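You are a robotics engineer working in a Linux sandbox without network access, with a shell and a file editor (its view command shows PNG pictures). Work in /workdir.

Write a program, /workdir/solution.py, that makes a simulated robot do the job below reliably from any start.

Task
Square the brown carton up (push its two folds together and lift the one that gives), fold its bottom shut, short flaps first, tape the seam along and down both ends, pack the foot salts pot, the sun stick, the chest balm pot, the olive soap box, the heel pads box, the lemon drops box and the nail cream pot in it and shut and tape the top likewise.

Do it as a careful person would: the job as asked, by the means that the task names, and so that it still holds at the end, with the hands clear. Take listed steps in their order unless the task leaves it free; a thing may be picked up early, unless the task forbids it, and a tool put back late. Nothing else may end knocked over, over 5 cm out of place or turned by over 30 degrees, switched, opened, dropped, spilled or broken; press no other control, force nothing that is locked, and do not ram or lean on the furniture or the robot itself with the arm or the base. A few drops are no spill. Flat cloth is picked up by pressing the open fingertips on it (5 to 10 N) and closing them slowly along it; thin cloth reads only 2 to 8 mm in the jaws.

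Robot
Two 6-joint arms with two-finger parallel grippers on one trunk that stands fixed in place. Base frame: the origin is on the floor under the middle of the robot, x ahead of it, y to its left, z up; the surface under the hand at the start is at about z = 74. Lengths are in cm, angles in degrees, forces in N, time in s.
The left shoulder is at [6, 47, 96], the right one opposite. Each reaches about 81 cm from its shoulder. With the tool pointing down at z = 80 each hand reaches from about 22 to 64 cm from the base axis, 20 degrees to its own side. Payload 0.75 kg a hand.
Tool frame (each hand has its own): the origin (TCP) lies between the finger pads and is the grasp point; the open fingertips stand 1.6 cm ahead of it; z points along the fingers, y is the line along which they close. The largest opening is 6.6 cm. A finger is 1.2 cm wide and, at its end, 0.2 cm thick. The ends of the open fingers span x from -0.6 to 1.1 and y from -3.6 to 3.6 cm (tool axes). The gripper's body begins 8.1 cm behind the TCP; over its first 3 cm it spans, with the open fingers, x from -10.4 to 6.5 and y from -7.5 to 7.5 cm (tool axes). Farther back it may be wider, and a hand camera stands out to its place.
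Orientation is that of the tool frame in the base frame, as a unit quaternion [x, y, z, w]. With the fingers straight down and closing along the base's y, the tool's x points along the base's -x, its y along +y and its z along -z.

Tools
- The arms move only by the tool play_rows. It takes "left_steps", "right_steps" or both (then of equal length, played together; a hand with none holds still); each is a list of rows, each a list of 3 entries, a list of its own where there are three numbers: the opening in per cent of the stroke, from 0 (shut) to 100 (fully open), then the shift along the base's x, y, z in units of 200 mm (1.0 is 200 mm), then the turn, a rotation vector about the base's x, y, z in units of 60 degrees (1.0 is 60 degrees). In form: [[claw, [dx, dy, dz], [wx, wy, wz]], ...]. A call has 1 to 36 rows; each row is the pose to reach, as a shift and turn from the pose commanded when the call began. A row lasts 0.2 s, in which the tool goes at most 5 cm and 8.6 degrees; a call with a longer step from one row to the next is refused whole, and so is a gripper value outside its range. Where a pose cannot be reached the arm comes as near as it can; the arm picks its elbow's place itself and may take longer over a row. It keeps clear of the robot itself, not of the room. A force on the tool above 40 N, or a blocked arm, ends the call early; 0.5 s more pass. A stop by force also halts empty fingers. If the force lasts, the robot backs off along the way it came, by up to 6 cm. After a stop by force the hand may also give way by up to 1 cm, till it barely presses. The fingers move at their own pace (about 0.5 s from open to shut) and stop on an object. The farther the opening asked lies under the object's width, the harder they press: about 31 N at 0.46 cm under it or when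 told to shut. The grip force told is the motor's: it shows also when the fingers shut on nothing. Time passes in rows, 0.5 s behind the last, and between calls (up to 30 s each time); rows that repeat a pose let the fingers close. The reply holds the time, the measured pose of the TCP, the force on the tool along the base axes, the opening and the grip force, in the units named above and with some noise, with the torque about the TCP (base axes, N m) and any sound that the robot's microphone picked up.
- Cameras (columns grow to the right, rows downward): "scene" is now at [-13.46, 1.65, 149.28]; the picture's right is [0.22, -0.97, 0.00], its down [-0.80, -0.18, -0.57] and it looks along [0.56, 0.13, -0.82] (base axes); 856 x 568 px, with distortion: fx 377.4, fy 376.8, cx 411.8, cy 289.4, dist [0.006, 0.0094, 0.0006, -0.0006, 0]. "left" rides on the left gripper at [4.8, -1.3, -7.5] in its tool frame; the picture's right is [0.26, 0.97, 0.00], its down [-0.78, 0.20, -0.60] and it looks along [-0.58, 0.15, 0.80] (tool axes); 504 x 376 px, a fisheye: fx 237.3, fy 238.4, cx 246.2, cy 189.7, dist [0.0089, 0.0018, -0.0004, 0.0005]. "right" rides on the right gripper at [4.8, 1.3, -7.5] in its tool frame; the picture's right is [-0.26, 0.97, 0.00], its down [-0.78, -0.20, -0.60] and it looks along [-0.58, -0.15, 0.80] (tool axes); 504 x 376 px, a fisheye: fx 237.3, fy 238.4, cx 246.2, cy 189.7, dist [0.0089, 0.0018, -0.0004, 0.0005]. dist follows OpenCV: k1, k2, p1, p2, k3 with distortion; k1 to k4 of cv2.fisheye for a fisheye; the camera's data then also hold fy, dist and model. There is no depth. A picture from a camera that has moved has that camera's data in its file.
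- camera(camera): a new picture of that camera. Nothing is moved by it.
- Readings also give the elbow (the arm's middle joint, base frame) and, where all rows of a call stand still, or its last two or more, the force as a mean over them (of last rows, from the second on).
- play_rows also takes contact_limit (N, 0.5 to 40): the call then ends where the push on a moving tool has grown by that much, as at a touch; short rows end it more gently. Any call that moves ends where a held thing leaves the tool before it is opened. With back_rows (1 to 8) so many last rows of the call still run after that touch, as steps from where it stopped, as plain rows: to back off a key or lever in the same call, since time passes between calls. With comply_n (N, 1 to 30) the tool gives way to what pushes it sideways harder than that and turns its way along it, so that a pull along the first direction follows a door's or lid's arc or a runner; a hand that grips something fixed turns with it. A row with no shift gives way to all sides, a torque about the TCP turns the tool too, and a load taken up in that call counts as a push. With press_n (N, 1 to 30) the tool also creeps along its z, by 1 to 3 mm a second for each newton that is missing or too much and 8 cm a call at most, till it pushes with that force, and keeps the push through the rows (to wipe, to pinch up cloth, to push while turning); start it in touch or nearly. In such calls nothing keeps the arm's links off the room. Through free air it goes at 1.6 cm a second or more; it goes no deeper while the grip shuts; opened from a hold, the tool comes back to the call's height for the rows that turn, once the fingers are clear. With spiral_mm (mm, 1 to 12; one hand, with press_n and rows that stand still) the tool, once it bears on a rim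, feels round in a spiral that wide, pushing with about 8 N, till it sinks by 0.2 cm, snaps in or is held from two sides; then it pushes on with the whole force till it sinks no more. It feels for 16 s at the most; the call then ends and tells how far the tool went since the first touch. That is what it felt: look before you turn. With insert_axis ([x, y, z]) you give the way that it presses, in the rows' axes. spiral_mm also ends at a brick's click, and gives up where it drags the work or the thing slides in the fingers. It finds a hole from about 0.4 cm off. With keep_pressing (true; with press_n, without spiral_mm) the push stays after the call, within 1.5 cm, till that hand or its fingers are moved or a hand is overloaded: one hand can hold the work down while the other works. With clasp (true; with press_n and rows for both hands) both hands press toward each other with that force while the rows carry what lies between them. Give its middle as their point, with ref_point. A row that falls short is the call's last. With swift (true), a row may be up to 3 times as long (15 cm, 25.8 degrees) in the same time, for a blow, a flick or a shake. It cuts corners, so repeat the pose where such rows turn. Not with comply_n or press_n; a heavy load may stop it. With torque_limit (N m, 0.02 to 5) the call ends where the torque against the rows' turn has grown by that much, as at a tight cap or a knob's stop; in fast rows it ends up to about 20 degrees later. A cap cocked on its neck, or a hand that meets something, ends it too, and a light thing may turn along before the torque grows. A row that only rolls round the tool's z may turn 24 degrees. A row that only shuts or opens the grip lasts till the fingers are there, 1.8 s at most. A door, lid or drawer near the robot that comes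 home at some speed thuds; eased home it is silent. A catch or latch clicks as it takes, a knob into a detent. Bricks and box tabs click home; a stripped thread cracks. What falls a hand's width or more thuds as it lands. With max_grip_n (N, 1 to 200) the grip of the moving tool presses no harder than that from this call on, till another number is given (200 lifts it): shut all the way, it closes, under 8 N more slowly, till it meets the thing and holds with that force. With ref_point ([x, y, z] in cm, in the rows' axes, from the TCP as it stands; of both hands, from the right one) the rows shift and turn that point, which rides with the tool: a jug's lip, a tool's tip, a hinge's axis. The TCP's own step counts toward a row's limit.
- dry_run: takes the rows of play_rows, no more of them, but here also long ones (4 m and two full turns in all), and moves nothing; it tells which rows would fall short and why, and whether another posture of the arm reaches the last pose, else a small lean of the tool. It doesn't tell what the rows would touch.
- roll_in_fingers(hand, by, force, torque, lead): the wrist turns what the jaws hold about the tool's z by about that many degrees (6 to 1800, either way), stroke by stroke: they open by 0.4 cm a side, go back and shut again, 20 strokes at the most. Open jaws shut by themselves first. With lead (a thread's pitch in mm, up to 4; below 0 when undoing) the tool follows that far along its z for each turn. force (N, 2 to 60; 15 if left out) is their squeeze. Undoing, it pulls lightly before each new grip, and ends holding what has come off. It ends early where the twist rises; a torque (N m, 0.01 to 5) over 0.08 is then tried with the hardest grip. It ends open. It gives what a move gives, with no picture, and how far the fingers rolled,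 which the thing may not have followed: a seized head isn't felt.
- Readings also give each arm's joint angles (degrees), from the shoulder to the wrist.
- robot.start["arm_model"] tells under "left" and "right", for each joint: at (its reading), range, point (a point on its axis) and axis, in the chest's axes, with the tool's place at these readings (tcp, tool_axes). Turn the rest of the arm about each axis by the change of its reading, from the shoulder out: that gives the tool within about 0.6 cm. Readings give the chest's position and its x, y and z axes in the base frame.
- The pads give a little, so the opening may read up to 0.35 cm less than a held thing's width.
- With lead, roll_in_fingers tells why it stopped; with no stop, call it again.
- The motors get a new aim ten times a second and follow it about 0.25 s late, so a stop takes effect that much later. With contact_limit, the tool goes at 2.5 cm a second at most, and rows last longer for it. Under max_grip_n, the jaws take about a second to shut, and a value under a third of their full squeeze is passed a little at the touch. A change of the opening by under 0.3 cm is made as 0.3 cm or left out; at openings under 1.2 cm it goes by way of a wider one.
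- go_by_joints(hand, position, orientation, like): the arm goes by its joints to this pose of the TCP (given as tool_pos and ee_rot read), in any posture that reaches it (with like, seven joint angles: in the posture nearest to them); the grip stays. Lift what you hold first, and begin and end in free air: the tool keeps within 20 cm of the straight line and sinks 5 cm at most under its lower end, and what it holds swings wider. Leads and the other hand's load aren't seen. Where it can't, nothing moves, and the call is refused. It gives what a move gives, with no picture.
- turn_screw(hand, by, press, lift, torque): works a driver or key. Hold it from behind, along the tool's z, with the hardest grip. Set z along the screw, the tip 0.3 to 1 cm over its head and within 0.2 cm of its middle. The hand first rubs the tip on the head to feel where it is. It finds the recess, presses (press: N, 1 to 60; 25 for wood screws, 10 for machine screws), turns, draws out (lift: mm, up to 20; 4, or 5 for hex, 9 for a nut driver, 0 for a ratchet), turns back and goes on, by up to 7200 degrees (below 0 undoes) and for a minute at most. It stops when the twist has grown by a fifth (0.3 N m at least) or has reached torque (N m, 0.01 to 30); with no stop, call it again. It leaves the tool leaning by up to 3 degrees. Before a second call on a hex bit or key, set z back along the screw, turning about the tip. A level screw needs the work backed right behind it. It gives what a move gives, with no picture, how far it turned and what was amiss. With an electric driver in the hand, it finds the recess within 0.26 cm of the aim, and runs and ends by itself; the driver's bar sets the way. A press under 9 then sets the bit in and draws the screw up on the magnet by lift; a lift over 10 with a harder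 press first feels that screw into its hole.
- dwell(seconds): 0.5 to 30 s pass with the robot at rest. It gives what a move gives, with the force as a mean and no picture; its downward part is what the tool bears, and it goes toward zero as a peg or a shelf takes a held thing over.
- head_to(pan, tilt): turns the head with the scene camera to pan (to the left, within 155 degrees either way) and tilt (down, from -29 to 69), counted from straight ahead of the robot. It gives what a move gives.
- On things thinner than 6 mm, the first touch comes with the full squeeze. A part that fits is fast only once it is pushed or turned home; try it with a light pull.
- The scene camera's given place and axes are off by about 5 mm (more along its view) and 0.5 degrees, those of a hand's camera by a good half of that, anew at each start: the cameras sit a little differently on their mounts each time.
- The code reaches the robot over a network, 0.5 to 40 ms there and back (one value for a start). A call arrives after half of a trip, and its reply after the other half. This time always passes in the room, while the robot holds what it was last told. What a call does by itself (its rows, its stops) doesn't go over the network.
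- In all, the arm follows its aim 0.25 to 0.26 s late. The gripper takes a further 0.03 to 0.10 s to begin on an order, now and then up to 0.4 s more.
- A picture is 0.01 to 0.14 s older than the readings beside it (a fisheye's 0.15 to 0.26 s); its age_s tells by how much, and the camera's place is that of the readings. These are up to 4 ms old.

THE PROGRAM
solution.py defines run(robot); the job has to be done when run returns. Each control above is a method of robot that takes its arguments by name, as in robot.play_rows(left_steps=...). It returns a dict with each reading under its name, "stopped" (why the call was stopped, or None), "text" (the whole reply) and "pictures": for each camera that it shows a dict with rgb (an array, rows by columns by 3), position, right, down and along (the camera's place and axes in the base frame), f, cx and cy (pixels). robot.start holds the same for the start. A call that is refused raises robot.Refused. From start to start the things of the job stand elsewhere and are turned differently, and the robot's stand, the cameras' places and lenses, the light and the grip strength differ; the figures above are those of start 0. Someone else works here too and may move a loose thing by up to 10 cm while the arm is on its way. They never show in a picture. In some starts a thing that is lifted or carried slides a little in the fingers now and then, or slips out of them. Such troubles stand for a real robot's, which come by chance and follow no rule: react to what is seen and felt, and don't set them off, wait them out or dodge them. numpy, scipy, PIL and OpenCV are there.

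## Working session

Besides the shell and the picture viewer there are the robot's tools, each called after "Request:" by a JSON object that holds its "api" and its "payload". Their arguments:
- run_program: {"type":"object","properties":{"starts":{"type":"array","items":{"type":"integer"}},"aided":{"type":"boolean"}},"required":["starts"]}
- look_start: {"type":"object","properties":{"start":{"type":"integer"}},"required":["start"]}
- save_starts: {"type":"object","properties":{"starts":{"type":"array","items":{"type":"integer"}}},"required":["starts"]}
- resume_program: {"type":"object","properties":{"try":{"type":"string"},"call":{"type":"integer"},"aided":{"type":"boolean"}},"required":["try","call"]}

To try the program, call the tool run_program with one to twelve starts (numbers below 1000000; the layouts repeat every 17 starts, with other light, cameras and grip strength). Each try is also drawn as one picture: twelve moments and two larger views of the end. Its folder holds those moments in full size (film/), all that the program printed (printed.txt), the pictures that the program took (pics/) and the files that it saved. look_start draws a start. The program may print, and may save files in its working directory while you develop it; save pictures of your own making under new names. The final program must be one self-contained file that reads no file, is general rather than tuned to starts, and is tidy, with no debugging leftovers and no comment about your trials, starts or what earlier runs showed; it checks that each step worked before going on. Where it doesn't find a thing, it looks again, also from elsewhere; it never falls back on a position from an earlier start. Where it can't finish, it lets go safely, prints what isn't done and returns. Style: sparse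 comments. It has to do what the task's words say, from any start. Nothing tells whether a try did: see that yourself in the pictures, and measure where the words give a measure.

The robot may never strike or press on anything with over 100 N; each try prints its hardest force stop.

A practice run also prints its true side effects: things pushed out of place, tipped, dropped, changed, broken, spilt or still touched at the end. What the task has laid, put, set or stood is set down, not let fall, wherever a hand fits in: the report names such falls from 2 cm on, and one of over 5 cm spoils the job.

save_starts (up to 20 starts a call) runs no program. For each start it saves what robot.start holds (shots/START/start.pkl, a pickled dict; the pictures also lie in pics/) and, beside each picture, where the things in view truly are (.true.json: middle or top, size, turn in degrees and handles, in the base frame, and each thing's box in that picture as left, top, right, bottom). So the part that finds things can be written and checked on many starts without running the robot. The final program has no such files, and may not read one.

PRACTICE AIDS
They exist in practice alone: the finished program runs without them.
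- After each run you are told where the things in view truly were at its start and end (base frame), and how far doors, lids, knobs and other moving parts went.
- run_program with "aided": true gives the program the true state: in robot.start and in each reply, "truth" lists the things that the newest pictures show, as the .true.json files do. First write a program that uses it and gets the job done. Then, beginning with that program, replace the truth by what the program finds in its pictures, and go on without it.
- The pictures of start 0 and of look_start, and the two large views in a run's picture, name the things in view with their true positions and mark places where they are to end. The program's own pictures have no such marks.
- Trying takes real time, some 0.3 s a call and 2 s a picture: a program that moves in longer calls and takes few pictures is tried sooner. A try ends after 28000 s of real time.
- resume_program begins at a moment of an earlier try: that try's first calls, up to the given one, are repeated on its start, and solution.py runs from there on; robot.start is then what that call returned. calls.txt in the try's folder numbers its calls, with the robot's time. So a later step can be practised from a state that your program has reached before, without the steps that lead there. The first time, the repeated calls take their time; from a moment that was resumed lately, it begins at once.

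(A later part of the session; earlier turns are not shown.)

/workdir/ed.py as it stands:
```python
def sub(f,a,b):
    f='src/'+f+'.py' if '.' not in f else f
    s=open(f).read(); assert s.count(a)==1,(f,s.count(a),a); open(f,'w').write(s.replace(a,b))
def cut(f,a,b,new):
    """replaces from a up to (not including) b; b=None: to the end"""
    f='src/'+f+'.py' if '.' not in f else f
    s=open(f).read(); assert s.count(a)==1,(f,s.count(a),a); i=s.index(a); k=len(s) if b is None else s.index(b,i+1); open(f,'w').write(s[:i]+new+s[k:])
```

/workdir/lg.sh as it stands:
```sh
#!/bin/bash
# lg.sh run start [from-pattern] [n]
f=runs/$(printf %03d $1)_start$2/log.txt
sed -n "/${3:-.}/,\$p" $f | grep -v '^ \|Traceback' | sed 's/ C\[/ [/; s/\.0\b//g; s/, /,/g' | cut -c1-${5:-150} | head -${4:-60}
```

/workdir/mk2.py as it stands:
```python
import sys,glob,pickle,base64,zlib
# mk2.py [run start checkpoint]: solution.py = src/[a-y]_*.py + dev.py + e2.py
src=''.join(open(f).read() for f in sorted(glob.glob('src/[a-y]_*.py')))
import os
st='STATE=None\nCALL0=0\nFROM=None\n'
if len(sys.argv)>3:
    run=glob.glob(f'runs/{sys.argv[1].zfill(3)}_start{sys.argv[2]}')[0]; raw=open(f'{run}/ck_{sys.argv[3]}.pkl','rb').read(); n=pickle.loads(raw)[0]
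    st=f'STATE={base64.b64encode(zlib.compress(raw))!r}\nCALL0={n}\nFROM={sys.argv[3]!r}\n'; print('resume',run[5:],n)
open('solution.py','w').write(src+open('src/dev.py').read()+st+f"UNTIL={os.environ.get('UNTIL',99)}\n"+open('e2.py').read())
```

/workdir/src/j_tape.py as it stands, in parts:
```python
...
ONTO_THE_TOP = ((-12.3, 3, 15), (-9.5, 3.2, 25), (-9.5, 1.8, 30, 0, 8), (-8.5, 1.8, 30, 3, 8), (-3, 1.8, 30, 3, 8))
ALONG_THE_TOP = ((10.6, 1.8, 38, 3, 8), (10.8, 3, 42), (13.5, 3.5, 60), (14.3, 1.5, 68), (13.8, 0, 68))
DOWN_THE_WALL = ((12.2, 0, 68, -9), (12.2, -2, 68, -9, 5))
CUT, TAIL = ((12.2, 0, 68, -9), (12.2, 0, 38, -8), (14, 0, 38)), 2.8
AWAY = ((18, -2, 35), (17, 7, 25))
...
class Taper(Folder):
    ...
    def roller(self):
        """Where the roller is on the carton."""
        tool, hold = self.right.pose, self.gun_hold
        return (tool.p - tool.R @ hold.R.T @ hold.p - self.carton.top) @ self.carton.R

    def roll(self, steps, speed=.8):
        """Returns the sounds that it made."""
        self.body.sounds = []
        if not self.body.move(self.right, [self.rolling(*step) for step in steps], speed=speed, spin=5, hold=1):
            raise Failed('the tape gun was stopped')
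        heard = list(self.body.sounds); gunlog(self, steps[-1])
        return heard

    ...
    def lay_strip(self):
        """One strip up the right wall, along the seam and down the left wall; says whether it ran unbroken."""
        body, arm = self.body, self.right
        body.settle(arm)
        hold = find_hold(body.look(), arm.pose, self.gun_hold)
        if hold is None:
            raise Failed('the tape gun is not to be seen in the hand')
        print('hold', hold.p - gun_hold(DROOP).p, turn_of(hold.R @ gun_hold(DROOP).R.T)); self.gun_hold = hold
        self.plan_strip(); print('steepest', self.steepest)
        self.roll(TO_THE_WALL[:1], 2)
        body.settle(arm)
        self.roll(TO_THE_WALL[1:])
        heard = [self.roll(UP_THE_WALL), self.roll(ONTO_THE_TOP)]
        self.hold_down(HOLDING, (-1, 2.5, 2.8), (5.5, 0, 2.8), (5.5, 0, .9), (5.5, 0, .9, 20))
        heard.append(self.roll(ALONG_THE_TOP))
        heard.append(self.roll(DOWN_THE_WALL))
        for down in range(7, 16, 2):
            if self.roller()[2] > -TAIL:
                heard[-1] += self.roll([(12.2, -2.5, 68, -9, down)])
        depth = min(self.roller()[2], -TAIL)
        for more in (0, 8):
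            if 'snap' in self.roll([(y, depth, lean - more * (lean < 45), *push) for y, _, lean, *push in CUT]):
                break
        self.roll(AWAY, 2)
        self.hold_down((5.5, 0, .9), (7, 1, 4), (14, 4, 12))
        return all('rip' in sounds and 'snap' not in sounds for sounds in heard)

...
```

View /workdir/v/a.png

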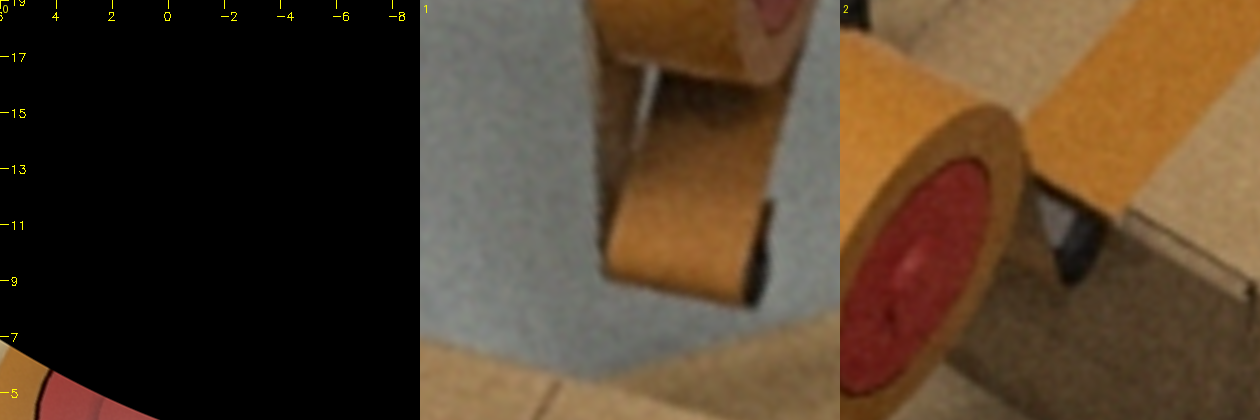

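```bash
cd /workdir && python - <<'E'
from ed import *
cut('j_tape','ALONG_THE_TOP =','CUT, TAIL','''ALONG_THE_TOP = ((10.8, 1.8, 38, 3, 8), (11, 3, 42), (13.8, 3.5, 60), (15.2, 1.5, 68), (15, -2.2, 68))
DOWN_THE_WALL = ((13.5, -2.2, 68), (12.2, -2, 68, -9), (12.2, -2.8, 68, -9, 3))
''')
sub('j_tape',"""        heard.append(self.roll(DOWN_THE_WALL))
        for down in range(7, 16, 2):
            if self.roller()[2] > -TAIL:
                heard[-1] += self.roll([(12.2, -2.5, 68, -9, down)])
""","""        self.roll(DOWN_THE_WALL[:2]); self.roll(DOWN_THE_WALL[2:])
        for down in (5, 7):
            if self.roller()[2] > -TAIL:
                self.roll([(12.2, -3, 68, -9, down)])
""")
sub('j_tape',"depth = min(self.roller()[2], -TAIL)","depth = round(float(min(self.roller()[2], -TAIL)), 1)")
E
UNTIL=5 python mk2.py 99 0 c353; ./lg.sh 100 0 '^946' 32 140 | cut -c1-130
```

```text
resume 099_start0 353
946 carton (40.6,-12.3,45.7,0,-46,0.7,-49.7,0) 45 [40.1,-12.3,75.7] -44
955 oliv False 0.27 (38.5,-6.3,79.3) seen (-0,0,-0.2) tilt0 true (-0.6,0.6,-0) tilt0
961 sun  True 0.99 (53,-55.6,77.9) seen (-0.5,0.1,0) tilt0 true (-1.1,0.9,0) tilt180
STOP 965 stopped in row 3 (right hand): the held thing left the tool; the commanded pose is now the measured one
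Once more: the sun stick slipped.
980 inspect sun  False (55.8,-57,77.1) tilt76 [52.5,-54.9,77.9] 180
986 inspect sun  False (70.5,-17,83.1) tilt47 [52.5,-54.9,77.9] 180
995 inspect sun  False (76.5,3.2,98.7) tilt89 [52.5,-54.9,77.9] 180
1009 inspect sun  False (31.6,-5.8,77.5) tilt90 [52.5,-54.9,77.9] 180
1023 inspect sun  False (34.2,-4.6,77.6) tilt89 [52.5,-54.9,77.9] 180
1031 inspect sun  False (58,-70.4,75.8) tilt90 [52.5,-54.9,77.9] 180
1045 inspect sun  False (53.2,-54.8,77.9) tilt0 [52.5,-54.9,77.9] 180
1056 inspect sun  True (53.2,-54.9,77.9) tilt0 [52.5,-54.9,77.9] 180
1063 sun  True 0.92 (53.2,-55.2,77.8) seen (-0.2,-0.2,-0.1) tilt0 true (-0.8,0.7,0) tilt180
1070 hold sun  0.59 o3.3 (0,0,0) tilt2 true (0.7,-0.7,-0.7) tilt179
1071 carton (40.9,-12.2,46.2,0,-47.2,1.2,-51.5,-0.2) 54 [40.1,-12.3,75.7] -44
1080 sun  False 0.54 (43.2,-14.5,79.9) seen (-0.2,-0.2,0.3) tilt0 true (-0.8,1.5,-0.2) tilt172
== folding and taping its top
1089 in l(0.2,0.1,0.6)o0 r(-0,0,-0.1)o0 a=90 bb=90 bt=-52 ft=-49 lt=0 rt=-0 [45.4,-6.8,80.1] y-44 t90
1091 bent l(1.2,1,0.7)o0 r(-0,-0,0)o0 a=90 bb=90 bt=16 ft=10 lt=0 rt=-0 [45.9,-6.3,80.1] y-45 t90
1099 seen (41.2,-11.7,45.2,0,-9.2,0.2,-5.7,0.5) 125 | a=90 bb=90 bt=-5 ft=-8 lt=0 rt=-0 [45.9,-6.3,80.1] y-45 t90
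1108 arc l(0.5,-0.1,1.5)o6.5 r(-0.9,1.5,1)o6.5 a=90 bt=-5 fb=90 ft=-8 lt=102 rb=90 rt=104 [45.9,-6.3,80.1] y-45 t90
1110 roll l(0.6,0.3,0.2)o4.1 r(-1.5,2.3,0.1)o4.1 a=90 bt=61 fb=90 ft=-9 lt=99 rb=90 rt=98 [45.9,-6.7,80.1] y-46 t90
1112 left out l(-0.3,0,0)o6.6 r(-1.4,2.2,0.2)o4.1 a=90 bt=61 fb=90 ft=-9 lt=88 rb=90 rt=98 [45.9,-6.7,80.1] y-46 t90
1118 seen (41,-12.1,44.4,0,-9.7,82.3,61.5,97.7) 70 | a=90 bt=61 fb=90 ft=-9 lt=88 rb=90 rt=98 [46,-6.8,80.1] y-46 t90
1124 across l(-0.3,-0.6,1.7)o0 r(-1.3,2,0.1)o4.1 a=90 bt=62 fb=90 ft=59 lt=88 rt=98 [46.1,-6.9,80.1] y-46 t90
1126 right out l(-0.3,-0.6,1.7)o0 r(-0.2,0.2,-0.3)o6.5 a=90 bt=60 fb=90 ft=60 lt=88 rt=88 [46.1,-7,80.1] y-46 t90
1128 down l(-1,-0.7,-0.2)o0 r(-0.2,0.2,-0.2)o6.5 a=90 bt=90 fb=90 ft=90 lt=90 rt=90 [46.7,-7.5,80.1] y-47 t90
1132 seen (41.8,-12.6,43.5,0,90,90,90,90) 67 | a=90 bt=90 fb=90 ft=90 lt=90 rt=90 [46.7,-7.4,80.1] y-47 t90
gapes -1.2262477760467534
gun [ 43.93 -42.76  -2.32] [ 42.94 -42.86  -2.24]
1144 ready read(0,-17.5,1) true(-1.1,-17.6,-0.5) lean6 side-3 droop37 box(-0.5,0.5) bt=90 ft=90 lt=90
```

Request:
{"api": "resume_program", "payload": {"try": "099_start0", "call": 353, "aided": true}}

```text
start 0: the program ran to its end; ended at 663 s after 93 calls; force stops 0; side effects: none; picture: runs/101_start0/film.png
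truly, at the start (base frame, cm): brown carton middle [42.1, 3.8, 75.1], turned -90.0 degrees; foot salts pot middle [58.0, 31.0, 78.6], turned 7.0 degrees; brown carton inside top [37.6, 3.8, 82.7], turned -90.0 degrees; sun stick middle [66.0, -32.1, 75.7], turned -95.0 degrees; chest balm pot middle [47.1, 28.7, 77.0], turned 162.0 degrees; olive soap box middle [39.6, 19.2, 78.6], turned -70.0 degrees; heel pads box middle [57.5, -9.6, 78.4], turned -106.0 degrees; lemon drops box middle [42.0, -31.5, 77.9], turned 17.0 degrees; nail cream pot middle [34.1, 29.8, 77.4], turned 127.0 degrees; brown carton back bottom flap middle [33.2, -11.2, 76.0], turned to 0.0 degrees (shut 90.0, open 0.0); brown carton back wall middle [42.1, -11.2, 76.0], turned to 178.0 degrees (shut 90.0, open 0.0); packing board middle [42.1, -3.7, 74.4], turned -90.0 degrees; brown carton front bottom flap middle [33.2, 3.8, 75.1], turned to 0.0 degrees (shut 90.0, open 0.0); brown carton left bottom flap middle [33.6, 7.3, 75.7], turned to 0.0 degrees (shut 90.0, open 0.0); brown carton back top flap middle [50.9, -11.2, 76.0], turned to 0.0 degrees (shut 90.0, open 0.0); brown carton left wall middle [42.1, 7.3, 75.7], turned to 2.0 degrees (shut 90.0, open 0.0)
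truly, at the end (base frame, cm): brown carton middle [29.2, -19.9, 87.5], turned -45.0 degrees; foot salts pot middle [53.6, 38.3, 78.6], turned 112.0 degrees; brown carton inside top [34.6, -14.5, 92.0], turned -45.0 degrees; sun stick middle [52.3, -55.4, 77.9], turned 135.0 degrees; chest balm pot middle [45.2, 38.2, 77.0], turned -94.0 degrees; olive soap box middle [37.3, 38.2, 78.6], turned -1.0 degrees; heel pads box middle [44.4, -55.6, 77.5], turned -180.0 degrees; lemon drops box middle [35.5, -55.2, 77.0], turned -89.0 degrees; nail cream pot middle [29.1, 38.3, 77.4], turned -142.0 degrees; brown carton left bottom flap middle [29.4, -9.3, 92.2], turned to 90.0 degrees (shut 90.0, open 0.0); brown carton right bottom flap middle [39.8, -19.6, 92.2], turned to 90.0 degrees (shut 90.0, open 0.0); brown carton left wall middle [26.7, -6.6, 87.5], turned to 90.1 degrees (shut 90.0, open 0.0); brown carton right wall middle [42.6, -22.3, 87.5], turned to 90.1 degrees (shut 90.0, open 0.0); brown carton back bottom flap middle [37.3, -11.7, 92.6], turned to 90.3 degrees (shut 90.0, open 0.0); brown carton front bottom flap middle [31.9, -17.2, 92.6], turned to 90.2 degrees (shut 90.0, open 0.0); brown carton back wall middle [40.0, -9.0, 87.5], turned to 89.9 degrees (shut 90.0, open 0.0)
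truly, parts that move: brown carton back bottom flap turns from 90 (shut) to 0 (open) degrees: 0 at the start, -6.5 to 90.3 on the way, 90.3 at the end; brown carton back wall turns from 90 (shut) to 0 (open) degrees: 178 at the start, 89.9 to 178 on the way, 89.9 at the end; brown carton front bottom flap turns from 90 (shut) to 0 (open) degrees: 0 at the start, -10 to 90.3 on the way, 90.2 at the end; brown carton left bottom flap turns from 90 (shut) to 0 (open) degrees: 0 at the start, 0 to 111.8 on the way, 90 at the end; brown carton back top flap turns from 90 (shut) to 0 (open) degrees: 0 at the start, 0 to 0 on the way, 0 at the end; brown carton left wall turns from 90 (shut) to 0 (open) degrees: 2 at the start, 2 to 90.1 on the way, 90.1 at the end; brown carton right bottom flap turns from 90 (shut) to 0 (open) degrees: 24.2 at the start, 24.2 to 112 on the way, 90 at the end; brown carton right wall turns from 90 (shut) to 0 (open) degrees: 84.9 at the start, 84.9 to 90.1 on the way, 90.1 at the end
stage 5 call 446 cpu 5
```

```bash
cd /workdir && ./lg.sh 101 0 '(-3, 1.8' 24 140 | sed 's/ box([^)]*)//; s/ bb=90 fb=90 lb=90//'
```

```text
409 (-3,1.8,30,3,8) read(0,-2,1.5) true(0.3,-4.3,1.9) lean34 side0 droop37 rip rip
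413 (15,-2.2,68) read(0.2,15.1,-1.7) true(0.8,14.3,-1.6) lean67 side0 droop37 rip rip rip rip
415 (12.2,-2,68,-9) read(0.4,12.2,-1) true(0.7,12.5,-2.5) lean63 side-0 droop36 rip
417 (12.2,-2.8,68,-9,3) read(0.1,12.1,-2.5) true(0.4,12.6,-4) lean62 side-0 droop37 rip
419 (12.2,-3,68,-9,5) read(0,12,-3.4) true(0.6,12.6,-4.9) lean61 side-0 droop38
421 (14,-3.4,38) read(-0.3,14.1,-3.3) true(0.5,14.9,-3.9) lean33 side1 droop38 snap
423 (17,7,25) read(-0,17.1,6.8) true(1.1,17.1,6.6) lean23 side2 droop39
426 (-18,1,8) read(0.2,-18.2,1) true(1.3,-17.8,0.5) lean6 side2 droop40
439 seen (35.3,-14.5,45.2,-0.1,90,90,90,90) 101 | a=90 rb=90 [29.2,-19.9,87.5] y-45 t90
[True] [1 1 1 1 1 1 1 1 1 1 1 1 1]
```

```bash
cd /workdir && sed -n 20,74p src/e_calib.py | grep -n -A14 'def find_flat' ; sed -n '/^class Item/,$p' src/f_items.py
```

```text
27:def find_flat(view, near):
28-    guesses = [near + (x, y, 0) for x in (0, -6, 6) for y in (0, -6, 6)]
29-    flat, score = best_search(lambda x: [sketch(view, placed(FLAT_EDGES, *x))], guesses, (3, 3, 4))
30-    if score.mean() < .12:
31-        raise Failed('the flat carton is not to be seen')
32-    return flat
33-
34-
35-def find_sheet(view):
36-    """The instruction sheet, which leans back behind the board."""
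37-    axes, half = ry(29.4), vec(.2, 21, 15)
38-    middle = 15 * axes[:, 2] + 74.3 * Z
39-    a, b, c, d = (middle + axes @ (half * (0, i, k)) for i, k in ((-1, -1), (1, -1), (1, 1), (-1, 1)))
40-    outline = edges([(a, b, STEP, 12), (b, c, STEP, 9), (c, d, STEP, 12), (d, a, STEP, 9)])
41-    guesses = [(x, y, 0) for x in (60, 66, 72) for y in range(-20, 21, 8)]
class Item:
    """A pot or a box. It is painted in bands, each (up to this share of its height, its hues)."""

    def __init__(self, name, size, mark, *bands):
        self.name, self.mark, self.round = name, mark, len(size) == 2
        self.size = vec(size[0], *size[-2:])
        self.centre = self.axes = None
        self.views, self.known = [], False
        angles = np.arange(12) * 30
        ring = np.column_stack([cos(angles), sin(angles)]) if self.round else vec((1, 1), (-1, 1), (-1, -1), (1, -1))
        n = len(ring)
        self.corners = np.vstack([np.column_stack([ring, np.full(n, z)]) for z in (-1, 1)]) * self.size / 2
        one, following = np.eye(2 * n), np.roll(np.arange(n), -1)
        low, high = one[:n], one[n:]
        across, ups = ((.5,), (.08, .25, .42, .58, .75, .92)) if self.round else ((.12, .5, .88), (.08, .3, .5, .7, .92))
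        spots = [((1 - u) * ((1 - t) * low[i] + t * low[k]) + u * ((1 - t) * high[i] + t * high[k]), i, u)
                 for i, k in enumerate(following) for t in across for u in ups]
        spots += [(r * cap[i] + (1 - r) * cap.mean(0), n + u, u) for u, cap in enumerate((low, high))
                  for i in range(0, n, n // 4) for r in (.3, .8)]
        self.spots, self.spot_face, heights = map(np.array, zip(*spots))
        self.spot_band = np.searchsorted([band[0] for band in bands], heights)
        self.hues = [band[1:] for band in bands]
        rims = [(i, k, i, n) for i, k in enumerate(following)] + [(n + i, n + k, i, n + 1) for i, k in enumerate(following)]
        self.rims = np.array(rims + [(k, n + k, i, k) for i, k in enumerate(following)])
        sides = np.cross(self.corners[following] - self.corners[:n], Z) * self.size[2]
        cap = self.size[0] * self.size[1] * (.75 if self.round else 1)
        self.faces = np.vstack([sides, -cap * Z, cap * Z])
        self.face_middles = np.vstack([(self.corners[:n] + self.corners[n + following]) / 2, np.outer((-.5, .5), self.size * Z)])

    @property
    def tilt(self):
        return math.degrees(math.acos(min(1, abs(self.axes[2, 2]))))

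    def block(self):
        return Block(self.centre, self.axes, self.size / 2 * ((.9, .9, 1) if self.round else 1))

    def blocks(self):
        """Its shape more closely than the one block tells it."""
        if not self.round:
            return [self.block()]
        return [Block(self.centre, self.axes @ rz(spin), self.size / 2 * (.93, .54, 1)) for spin in (0, 60, 120)]

    def held(self, tool, hold):
        """The item as it would be with the tool at that pose."""
        moved = copy.copy(self)
        moved.axes = tool.R @ hold.R.T
        moved.centre, moved.views = tool.p - moved.axes @ hold.p, []
        return moved

    def likeness(self, view, centres, axes, outline=True):
        """How well each of these poses explains a view: about 1 for the colour, and as much for the outline."""
        pixels = view.project(centres[:, None] + self.corners @ axes.transpose(0, 2, 1))
        eye = np.einsum('hi,hij->hj', view.p - centres, axes)
        distance = np.linalg.norm(eye, axis=1)
        facing = ((eye[:, None] - self.face_middles) * self.faces).sum(2) / distance[:, None]
        area = facing.clip(0)[:, self.spot_face] / np.bincount(self.spot_face)[self.spot_face]
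        at, painted = self.spots @ pixels, np.zeros(area.shape)
        for i, hues in enumerate(self.hues):
            painted[:, self.spot_band == i] = sample(view.hue(hues), at[:, self.spot_band == i], UNSEEN)
        nearness = distance.mean() / distance
        score = ((2 * painted - .9) * area).sum(1) * nearness ** 2 / (self.size[0] * self.size[2])
        if not outline:
            return score
        a, b = pixels[:, self.rims[:, 0]], pixels[:, self.rims[:, 1]]
        length = np.linalg.norm(b - a, axis=2) + 1e-6
        nx, ny = np.moveaxis((b - a)[..., ::-1] * (1, -1) / length[..., None], -1, 0)[..., None]
        length = length * (facing[:, self.rims[:, 2]] * facing[:, self.rims[:, 3]] < 0)
        along = a[:, :, None] + (b - a)[:, :, None] * vec(.12, .38, .62, .88)[:, None]
        xx, xy, yy = np.moveaxis(sample(view.slopes, along), -1, 0)
        edge = np.sqrt((xx * nx * nx + 2 * xy * nx * ny + yy * ny * ny).clip(0))
        usual = 2 * (self.size[0] + self.size[2]) * view.focal[0] / distance.mean()
        return score + ((2 * edge / (edge + .07) - .5).mean(2) * length).sum(1) / usual

    def shows_in(self, view):
        return self.likeness(view, self.centre[None], self.axes[None])[0] > .5

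    def posed(self, x, floor):
        """Poses from rows of (x, y, spin, tilt about x, tilt about y, lift), and how far either end is off the floor."""
        axes = (Rotation.from_rotvec(np.radians(x[:, 3:6] * (1, 1, 0))) * Rotation.from_euler('z', x[:, 2:3], True)).as_matrix()
        corners = self.corners @ axes.transpose(0, 2, 1) + x[:, None, :3] * (1, 1, 0)
        ends = (floor(corners) - corners[..., 2]).reshape(len(x), 2, -1).max(2)
        return np.column_stack([x[:, :2], ends.max(1) + x[:, 5]]), axes, np.ptp(ends, axis=1)

    def best_pose(self, views, floor, crowd, spread, rounds):
        rng = np.random.default_rng(0)
        for i in range(rounds):
            centres, axes, unborne = self.posed(crowd, floor)
            score = sum(self.likeness(view, centres, axes) for view in views) / len(views) - .2 * crowd[:, 5] ** 2
            if spread[3]:
                score -= .05 * unborne.clip(0, 3) + .05
            order = np.argsort(-score)[:16]
            best, top = crowd[order], score[order[0]]
            crowd = np.vstack([best, best[(16 * rng.random(150) ** 1.5).astype(int)] + rng.normal(0, spread * .75 ** i, (150, 6))])
        return top, best[0]

    def fit(self, views, floor, near, within=2.5):
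        """Takes the pose round a place that suits the views best, standing or toppled, and returns how well it does."""
        rng = np.random.default_rng(1)
        spin = 0 if self.round else 1
        crowd = np.column_stack([near[:2] + rng.uniform(-within, within, (1400, 2)), spin * rng.uniform(0, 180, 1400),
                                 np.zeros((1400, 3))])
        crowd[::2, 3] = 180
        standing = self.best_pose(views, floor, crowd[:600], vec(.6, .6, 15 * spin, 0, 0, 0), 9)
        heading, tilt = rng.uniform(0, 360, 1400), np.minimum(rng.uniform(15, 130, 1400), 90)
        crowd[:, 3:5] = np.column_stack([-sin(heading), cos(heading)]) * tilt[:, None]
        crowd[:, 2] = spin * (heading + 90 * rng.integers(0, 2, 1400))
        toppled = self.best_pose(views, floor, crowd, vec(.6, .6, 10 * spin, 10, 10, .15), 13)
        score, x = toppled if toppled[0] > standing[0] and np.hypot(*toppled[1][3:5]) > 12 else standing
        self.centre, self.axes = (part[0] for part in self.posed(x[None], floor)[:2])
        return score

    def adjust(self, views, spread, about):
        """Shifts and turns it, in the axes of a pose and about that, to suit the views; returns how well the last one does."""
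        rng = np.random.default_rng(0)
        crowd = np.vstack([np.zeros(6), rng.normal(0, spread, (600, 6))])
        for i in range(9):
            turns = Rotation.from_rotvec(np.radians(crowd[:, 3:] @ about.R.T)).as_matrix()
            centres, axes = about.p + turns @ (self.centre - about.p) + crowd[:, :3] @ about.R.T, turns @ self.axes
            scores = [self.likeness(view, centres, axes) for view in views]
            order = np.argsort(((crowd / (spread + 1e-9)) ** 2).sum(1) * .01 - sum(scores))[:16]
            best = crowd[order]
            crowd = np.vstack([best, best[(16 * rng.random(150) ** 1.5).astype(int)] + rng.normal(0, spread * .6 * .7 ** i, (150, 6))])
        self.centre, self.axes = centres[order[0]], axes[order[0]]
        return scores[-1][order[0]]

    def track(self, view):
        """Corrects the pose a little by a view from close by; says whether the item is still there."""
        was, upright = Pose(self.centre, np.eye(3)), self.tilt < 1
        spread = vec(.5, .5, .15, 0, 0, 0 if self.round else 5) if upright else vec(.5, .5, .3, 3, 3, 3)
        score = self.adjust(self.views[-1:] * (not upright) + [view], spread, was); self.score = score
        return score > .55 and math.dist(was.p, self.centre) < 1.6

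    def hold_seen(self, view, tool, hold):
        """How it sits in the fingers, as the hand's own camera shows it. A swivel has to show clearly to count."""
        straight, swivelled = self.held(tool, hold), self.held(tool, hold)
        scores = straight.adjust([view], vec(.6, .05, .5, 0, 0, 0), tool), swivelled.adjust([view], vec(.6, .05, .5, 0, 25, 0), tool)
        held = swivelled if scores[1] > scores[0] + .2 else straight; self.score = max(scores)
        return hold._replace(p=(tool.p - held.centre) @ held.axes, R=held.axes.T @ tool.R) if max(scores) > .6 else hold

    def likely_places(self, view, floor, count=3):
        spots = np.array([(x, y, 77.5) for x in np.arange(20, 78, 1.5) for y in np.arange(-66, 66, 1.5)])
        marked = sample(cv2.blur(view.shares[self.mark] * view.clear, (21, 21)), view.project(spots))
        spots, marked = spots[marked > .005], marked[marked > .005]
        places = []
        if len(spots):
            rests = ((0, 0, 0, 0), (90, 0, 0, 0), (90, 0, 70, 0), (0, 90, 0, 0), (0, -90, 0, 0), (90, 0, -90, 0))
            poses = [self.posed(np.column_stack([spots[:, :2], np.tile(rest, (len(spots), 1))]), floor) for rest in rests]
            scores = np.max([self.likeness(view, *pose[:2], outline=False) for pose in poses], 0) + 6 * marked.clip(0, .08)
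            for spot in spots[np.argsort(-scores)]:
                if len(places) < count and all(np.linalg.norm(spot - place) > 5 for place in places):
                    places.append(spot)
        return places

    def balls(self):
        """The item as balls, in its own frame."""
        width, thickness, height = self.size
        return np.array([(x, 0, z, thickness / 2) for x in {(thickness - width) / 2, (width - thickness) / 2}
                         for z in np.linspace(thickness - height, height - thickness, 3).clip(-9, 9) / 2])

    def holds(self):
        """Ways to hold it, by their pitch from its top; each has its worth, and the tool's poses in the item's frame."""
        reach = self.size[2] / 2
        for pitch, depth, past in itertools.product(range(-180, 180, 15), {1.2, 2, min(3, reach)}, (1, .3)):
            if past < 1 and not 25 < abs(pitch) < 155:
                continue
            for end in (1, -1) if 70 < abs(pitch) < 110 else (np.sign(cos(pitch)),):
                turns = [rz(spin) @ ry(pitch) @ DOWN for spin in range(0, 360, 15 if self.round else 90)]
                yield pitch, min(depth, 2.2) / 2 + past - abs(wrap(pitch, 180)) / 90, [
                    tip_at(end * (reach - depth) * Z + past * R[:, 2], R, min(STROKE, self.width(R) + 3)) for R in turns]

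    def width(self, R):
        return self.size[0] if self.round else np.abs(R[:, 1]) @ self.size


def goods():
    return [Item('foot salts pot', (4.6, 7.5), 'purple', (1, 'purple')),
            Item('sun stick', (3.6, 7.8), 'orange', (.6, 'orange'), (1, 'white')),
            Item('chest balm pot', (5, 4.2), 'blue', (1, 'blue')),
            Item('olive soap box', (5, 3, 7.5), 'green', (1, 'green')),
            Item('heel pads box', (5, 2.8, 7), 'red', (.2, 'red'), (1, 'white', 'red')),
            Item('lemon drops box', (4.5, 3.2, 6), 'yellow', (.35, 'yellow', 'green'), (.95, 'yellow'), (1, 'yellow', 'green')),
            Item('nail cream pot', (4.2, 5), 'pink', (1, 'pink'))]
```

```bash
cd /workdir; ls; wc -l src/*.py; cat mk2.py; cat e2.py; cat ed.py; cat lg.sh
```

```text
L.py
c1.py
c10.py
c11.py
c12.py
c13.py
c14.py
c15.py
c16.py
c17.py
c18.py
c19.py
c2.py
c20.py
c21.py
c22.py
c23.py
c24.py
c25.py
c26.py
c27.py
c28.py
c29.py
c3.py
c30.py
c31.py
c32.py
c33.py
c34.py
c35.py
c36.py
c37.py
c38.py
c39.py
c4.py
c40.py
c41.py
c42.py
c5.py
c6.py
c7.py
c8.py
c9.py
cal62.pkl
cal62b.pkl
e2.py
e_wall.py
ed.py
fake.py
flapset.pkl
lg.sh
lib0.py
mk2.py
mont.py
old
pics
runs
shots
solution.py
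src
start0
t1.py
tools.py
v
    91 src/a_geom.py
   174 src/b_space.py
   318 src/c_arm.py
    87 src/d_fit.py
   122 src/dev.py
   128 src/e_calib.py
   219 src/f_items.py
   156 src/f_shell.py
   137 src/g_bench.py
   219 src/h_goods.py
   325 src/i_fold.py
   190 src/j_tape.py
    85 src/k_turn.py
    50 src/l_pack.py
    31 src/m_job.py
  2332 total
import sys,glob,pickle,base64,zlib
# mk2.py [run start checkpoint]: solution.py = src/[a-y]_*.py + dev.py + e2.py
src=''.join(open(f).read() for f in sorted(glob.glob('src/[a-y]_*.py')))
import os
st='STATE=None\nCALL0=0\nFROM=None\n'
if len(sys.argv)>3:
    run=glob.glob(f'runs/{sys.argv[1].zfill(3)}_start{sys.argv[2]}')[0]; raw=open(f'{run}/ck_{sys.argv[3]}.pkl','rb').read(); n=pickle.loads(raw)[0]
    st=f'STATE={base64.b64encode(zlib.compress(raw))!r}\nCALL0={n}\nFROM={sys.argv[3]!r}\n'; print('resume',run[5:],n)
open('solution.py','w').write(src+open('src/dev.py').read()+st+f"UNTIL={os.environ.get('UNTIL',99)}\n"+open('e2.py').read())
def run(robot):
    global END
    robot=Spy(robot); j=restore(STATE,robot) if STATE else Job(robot); S=j.stages(); j.stage=getattr(j,'stage',0)
    for k,v in vars(Job(robot)).items(): vars(j).setdefault(k,v)
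    try:
        while j.stage<min(len(S),UNTIL):
            END='top' if j.stage>4 else 'bottom'; print('==',S[j.stage][0]); j.do(S[j.stage][1]); j.stage+=1; save(j,f's{j.stage}')
    except Exception as e:
        import traceback; print(traceback.format_exc()); say('FAILED',j.stage,repr(e),[f.name for f in traceback.extract_tb(e.__traceback__)][1:])
    say('stage',j.stage,'call',robot.n,f'cpu {time.process_time():.0f}')
def sub(f,a,b):
    f='src/'+f+'.py' if '.' not in f else f
    s=open(f).read(); assert s.count(a)==1,(f,s.count(a),a); open(f,'w').write(s.replace(a,b))
def cut(f,a,b,new):
    """replaces from a up to (not including) b; b=None: to the end"""
    f='src/'+f+'.py' if '.' not in f else f
    s=open(f).read(); assert s.count(a)==1,(f,s.count(a),a); i=s.index(a); k=len(s) if b is None else s.index(b,i+1); open(f,'w').write(s[:i]+new+s[k:])
#!/bin/bash
# lg.sh run start [from-pattern] [n]
f=runs/$(printf %03d $1)_start$2/log.txt
sed -n "/${3:-.}/,\$p" $f | grep -v '^ \|Traceback' | sed 's/ C\[/ [/; s/\.0\b//g; s/, /,/g' | cut -c1-${5:-150} | head -${4:-60}
```

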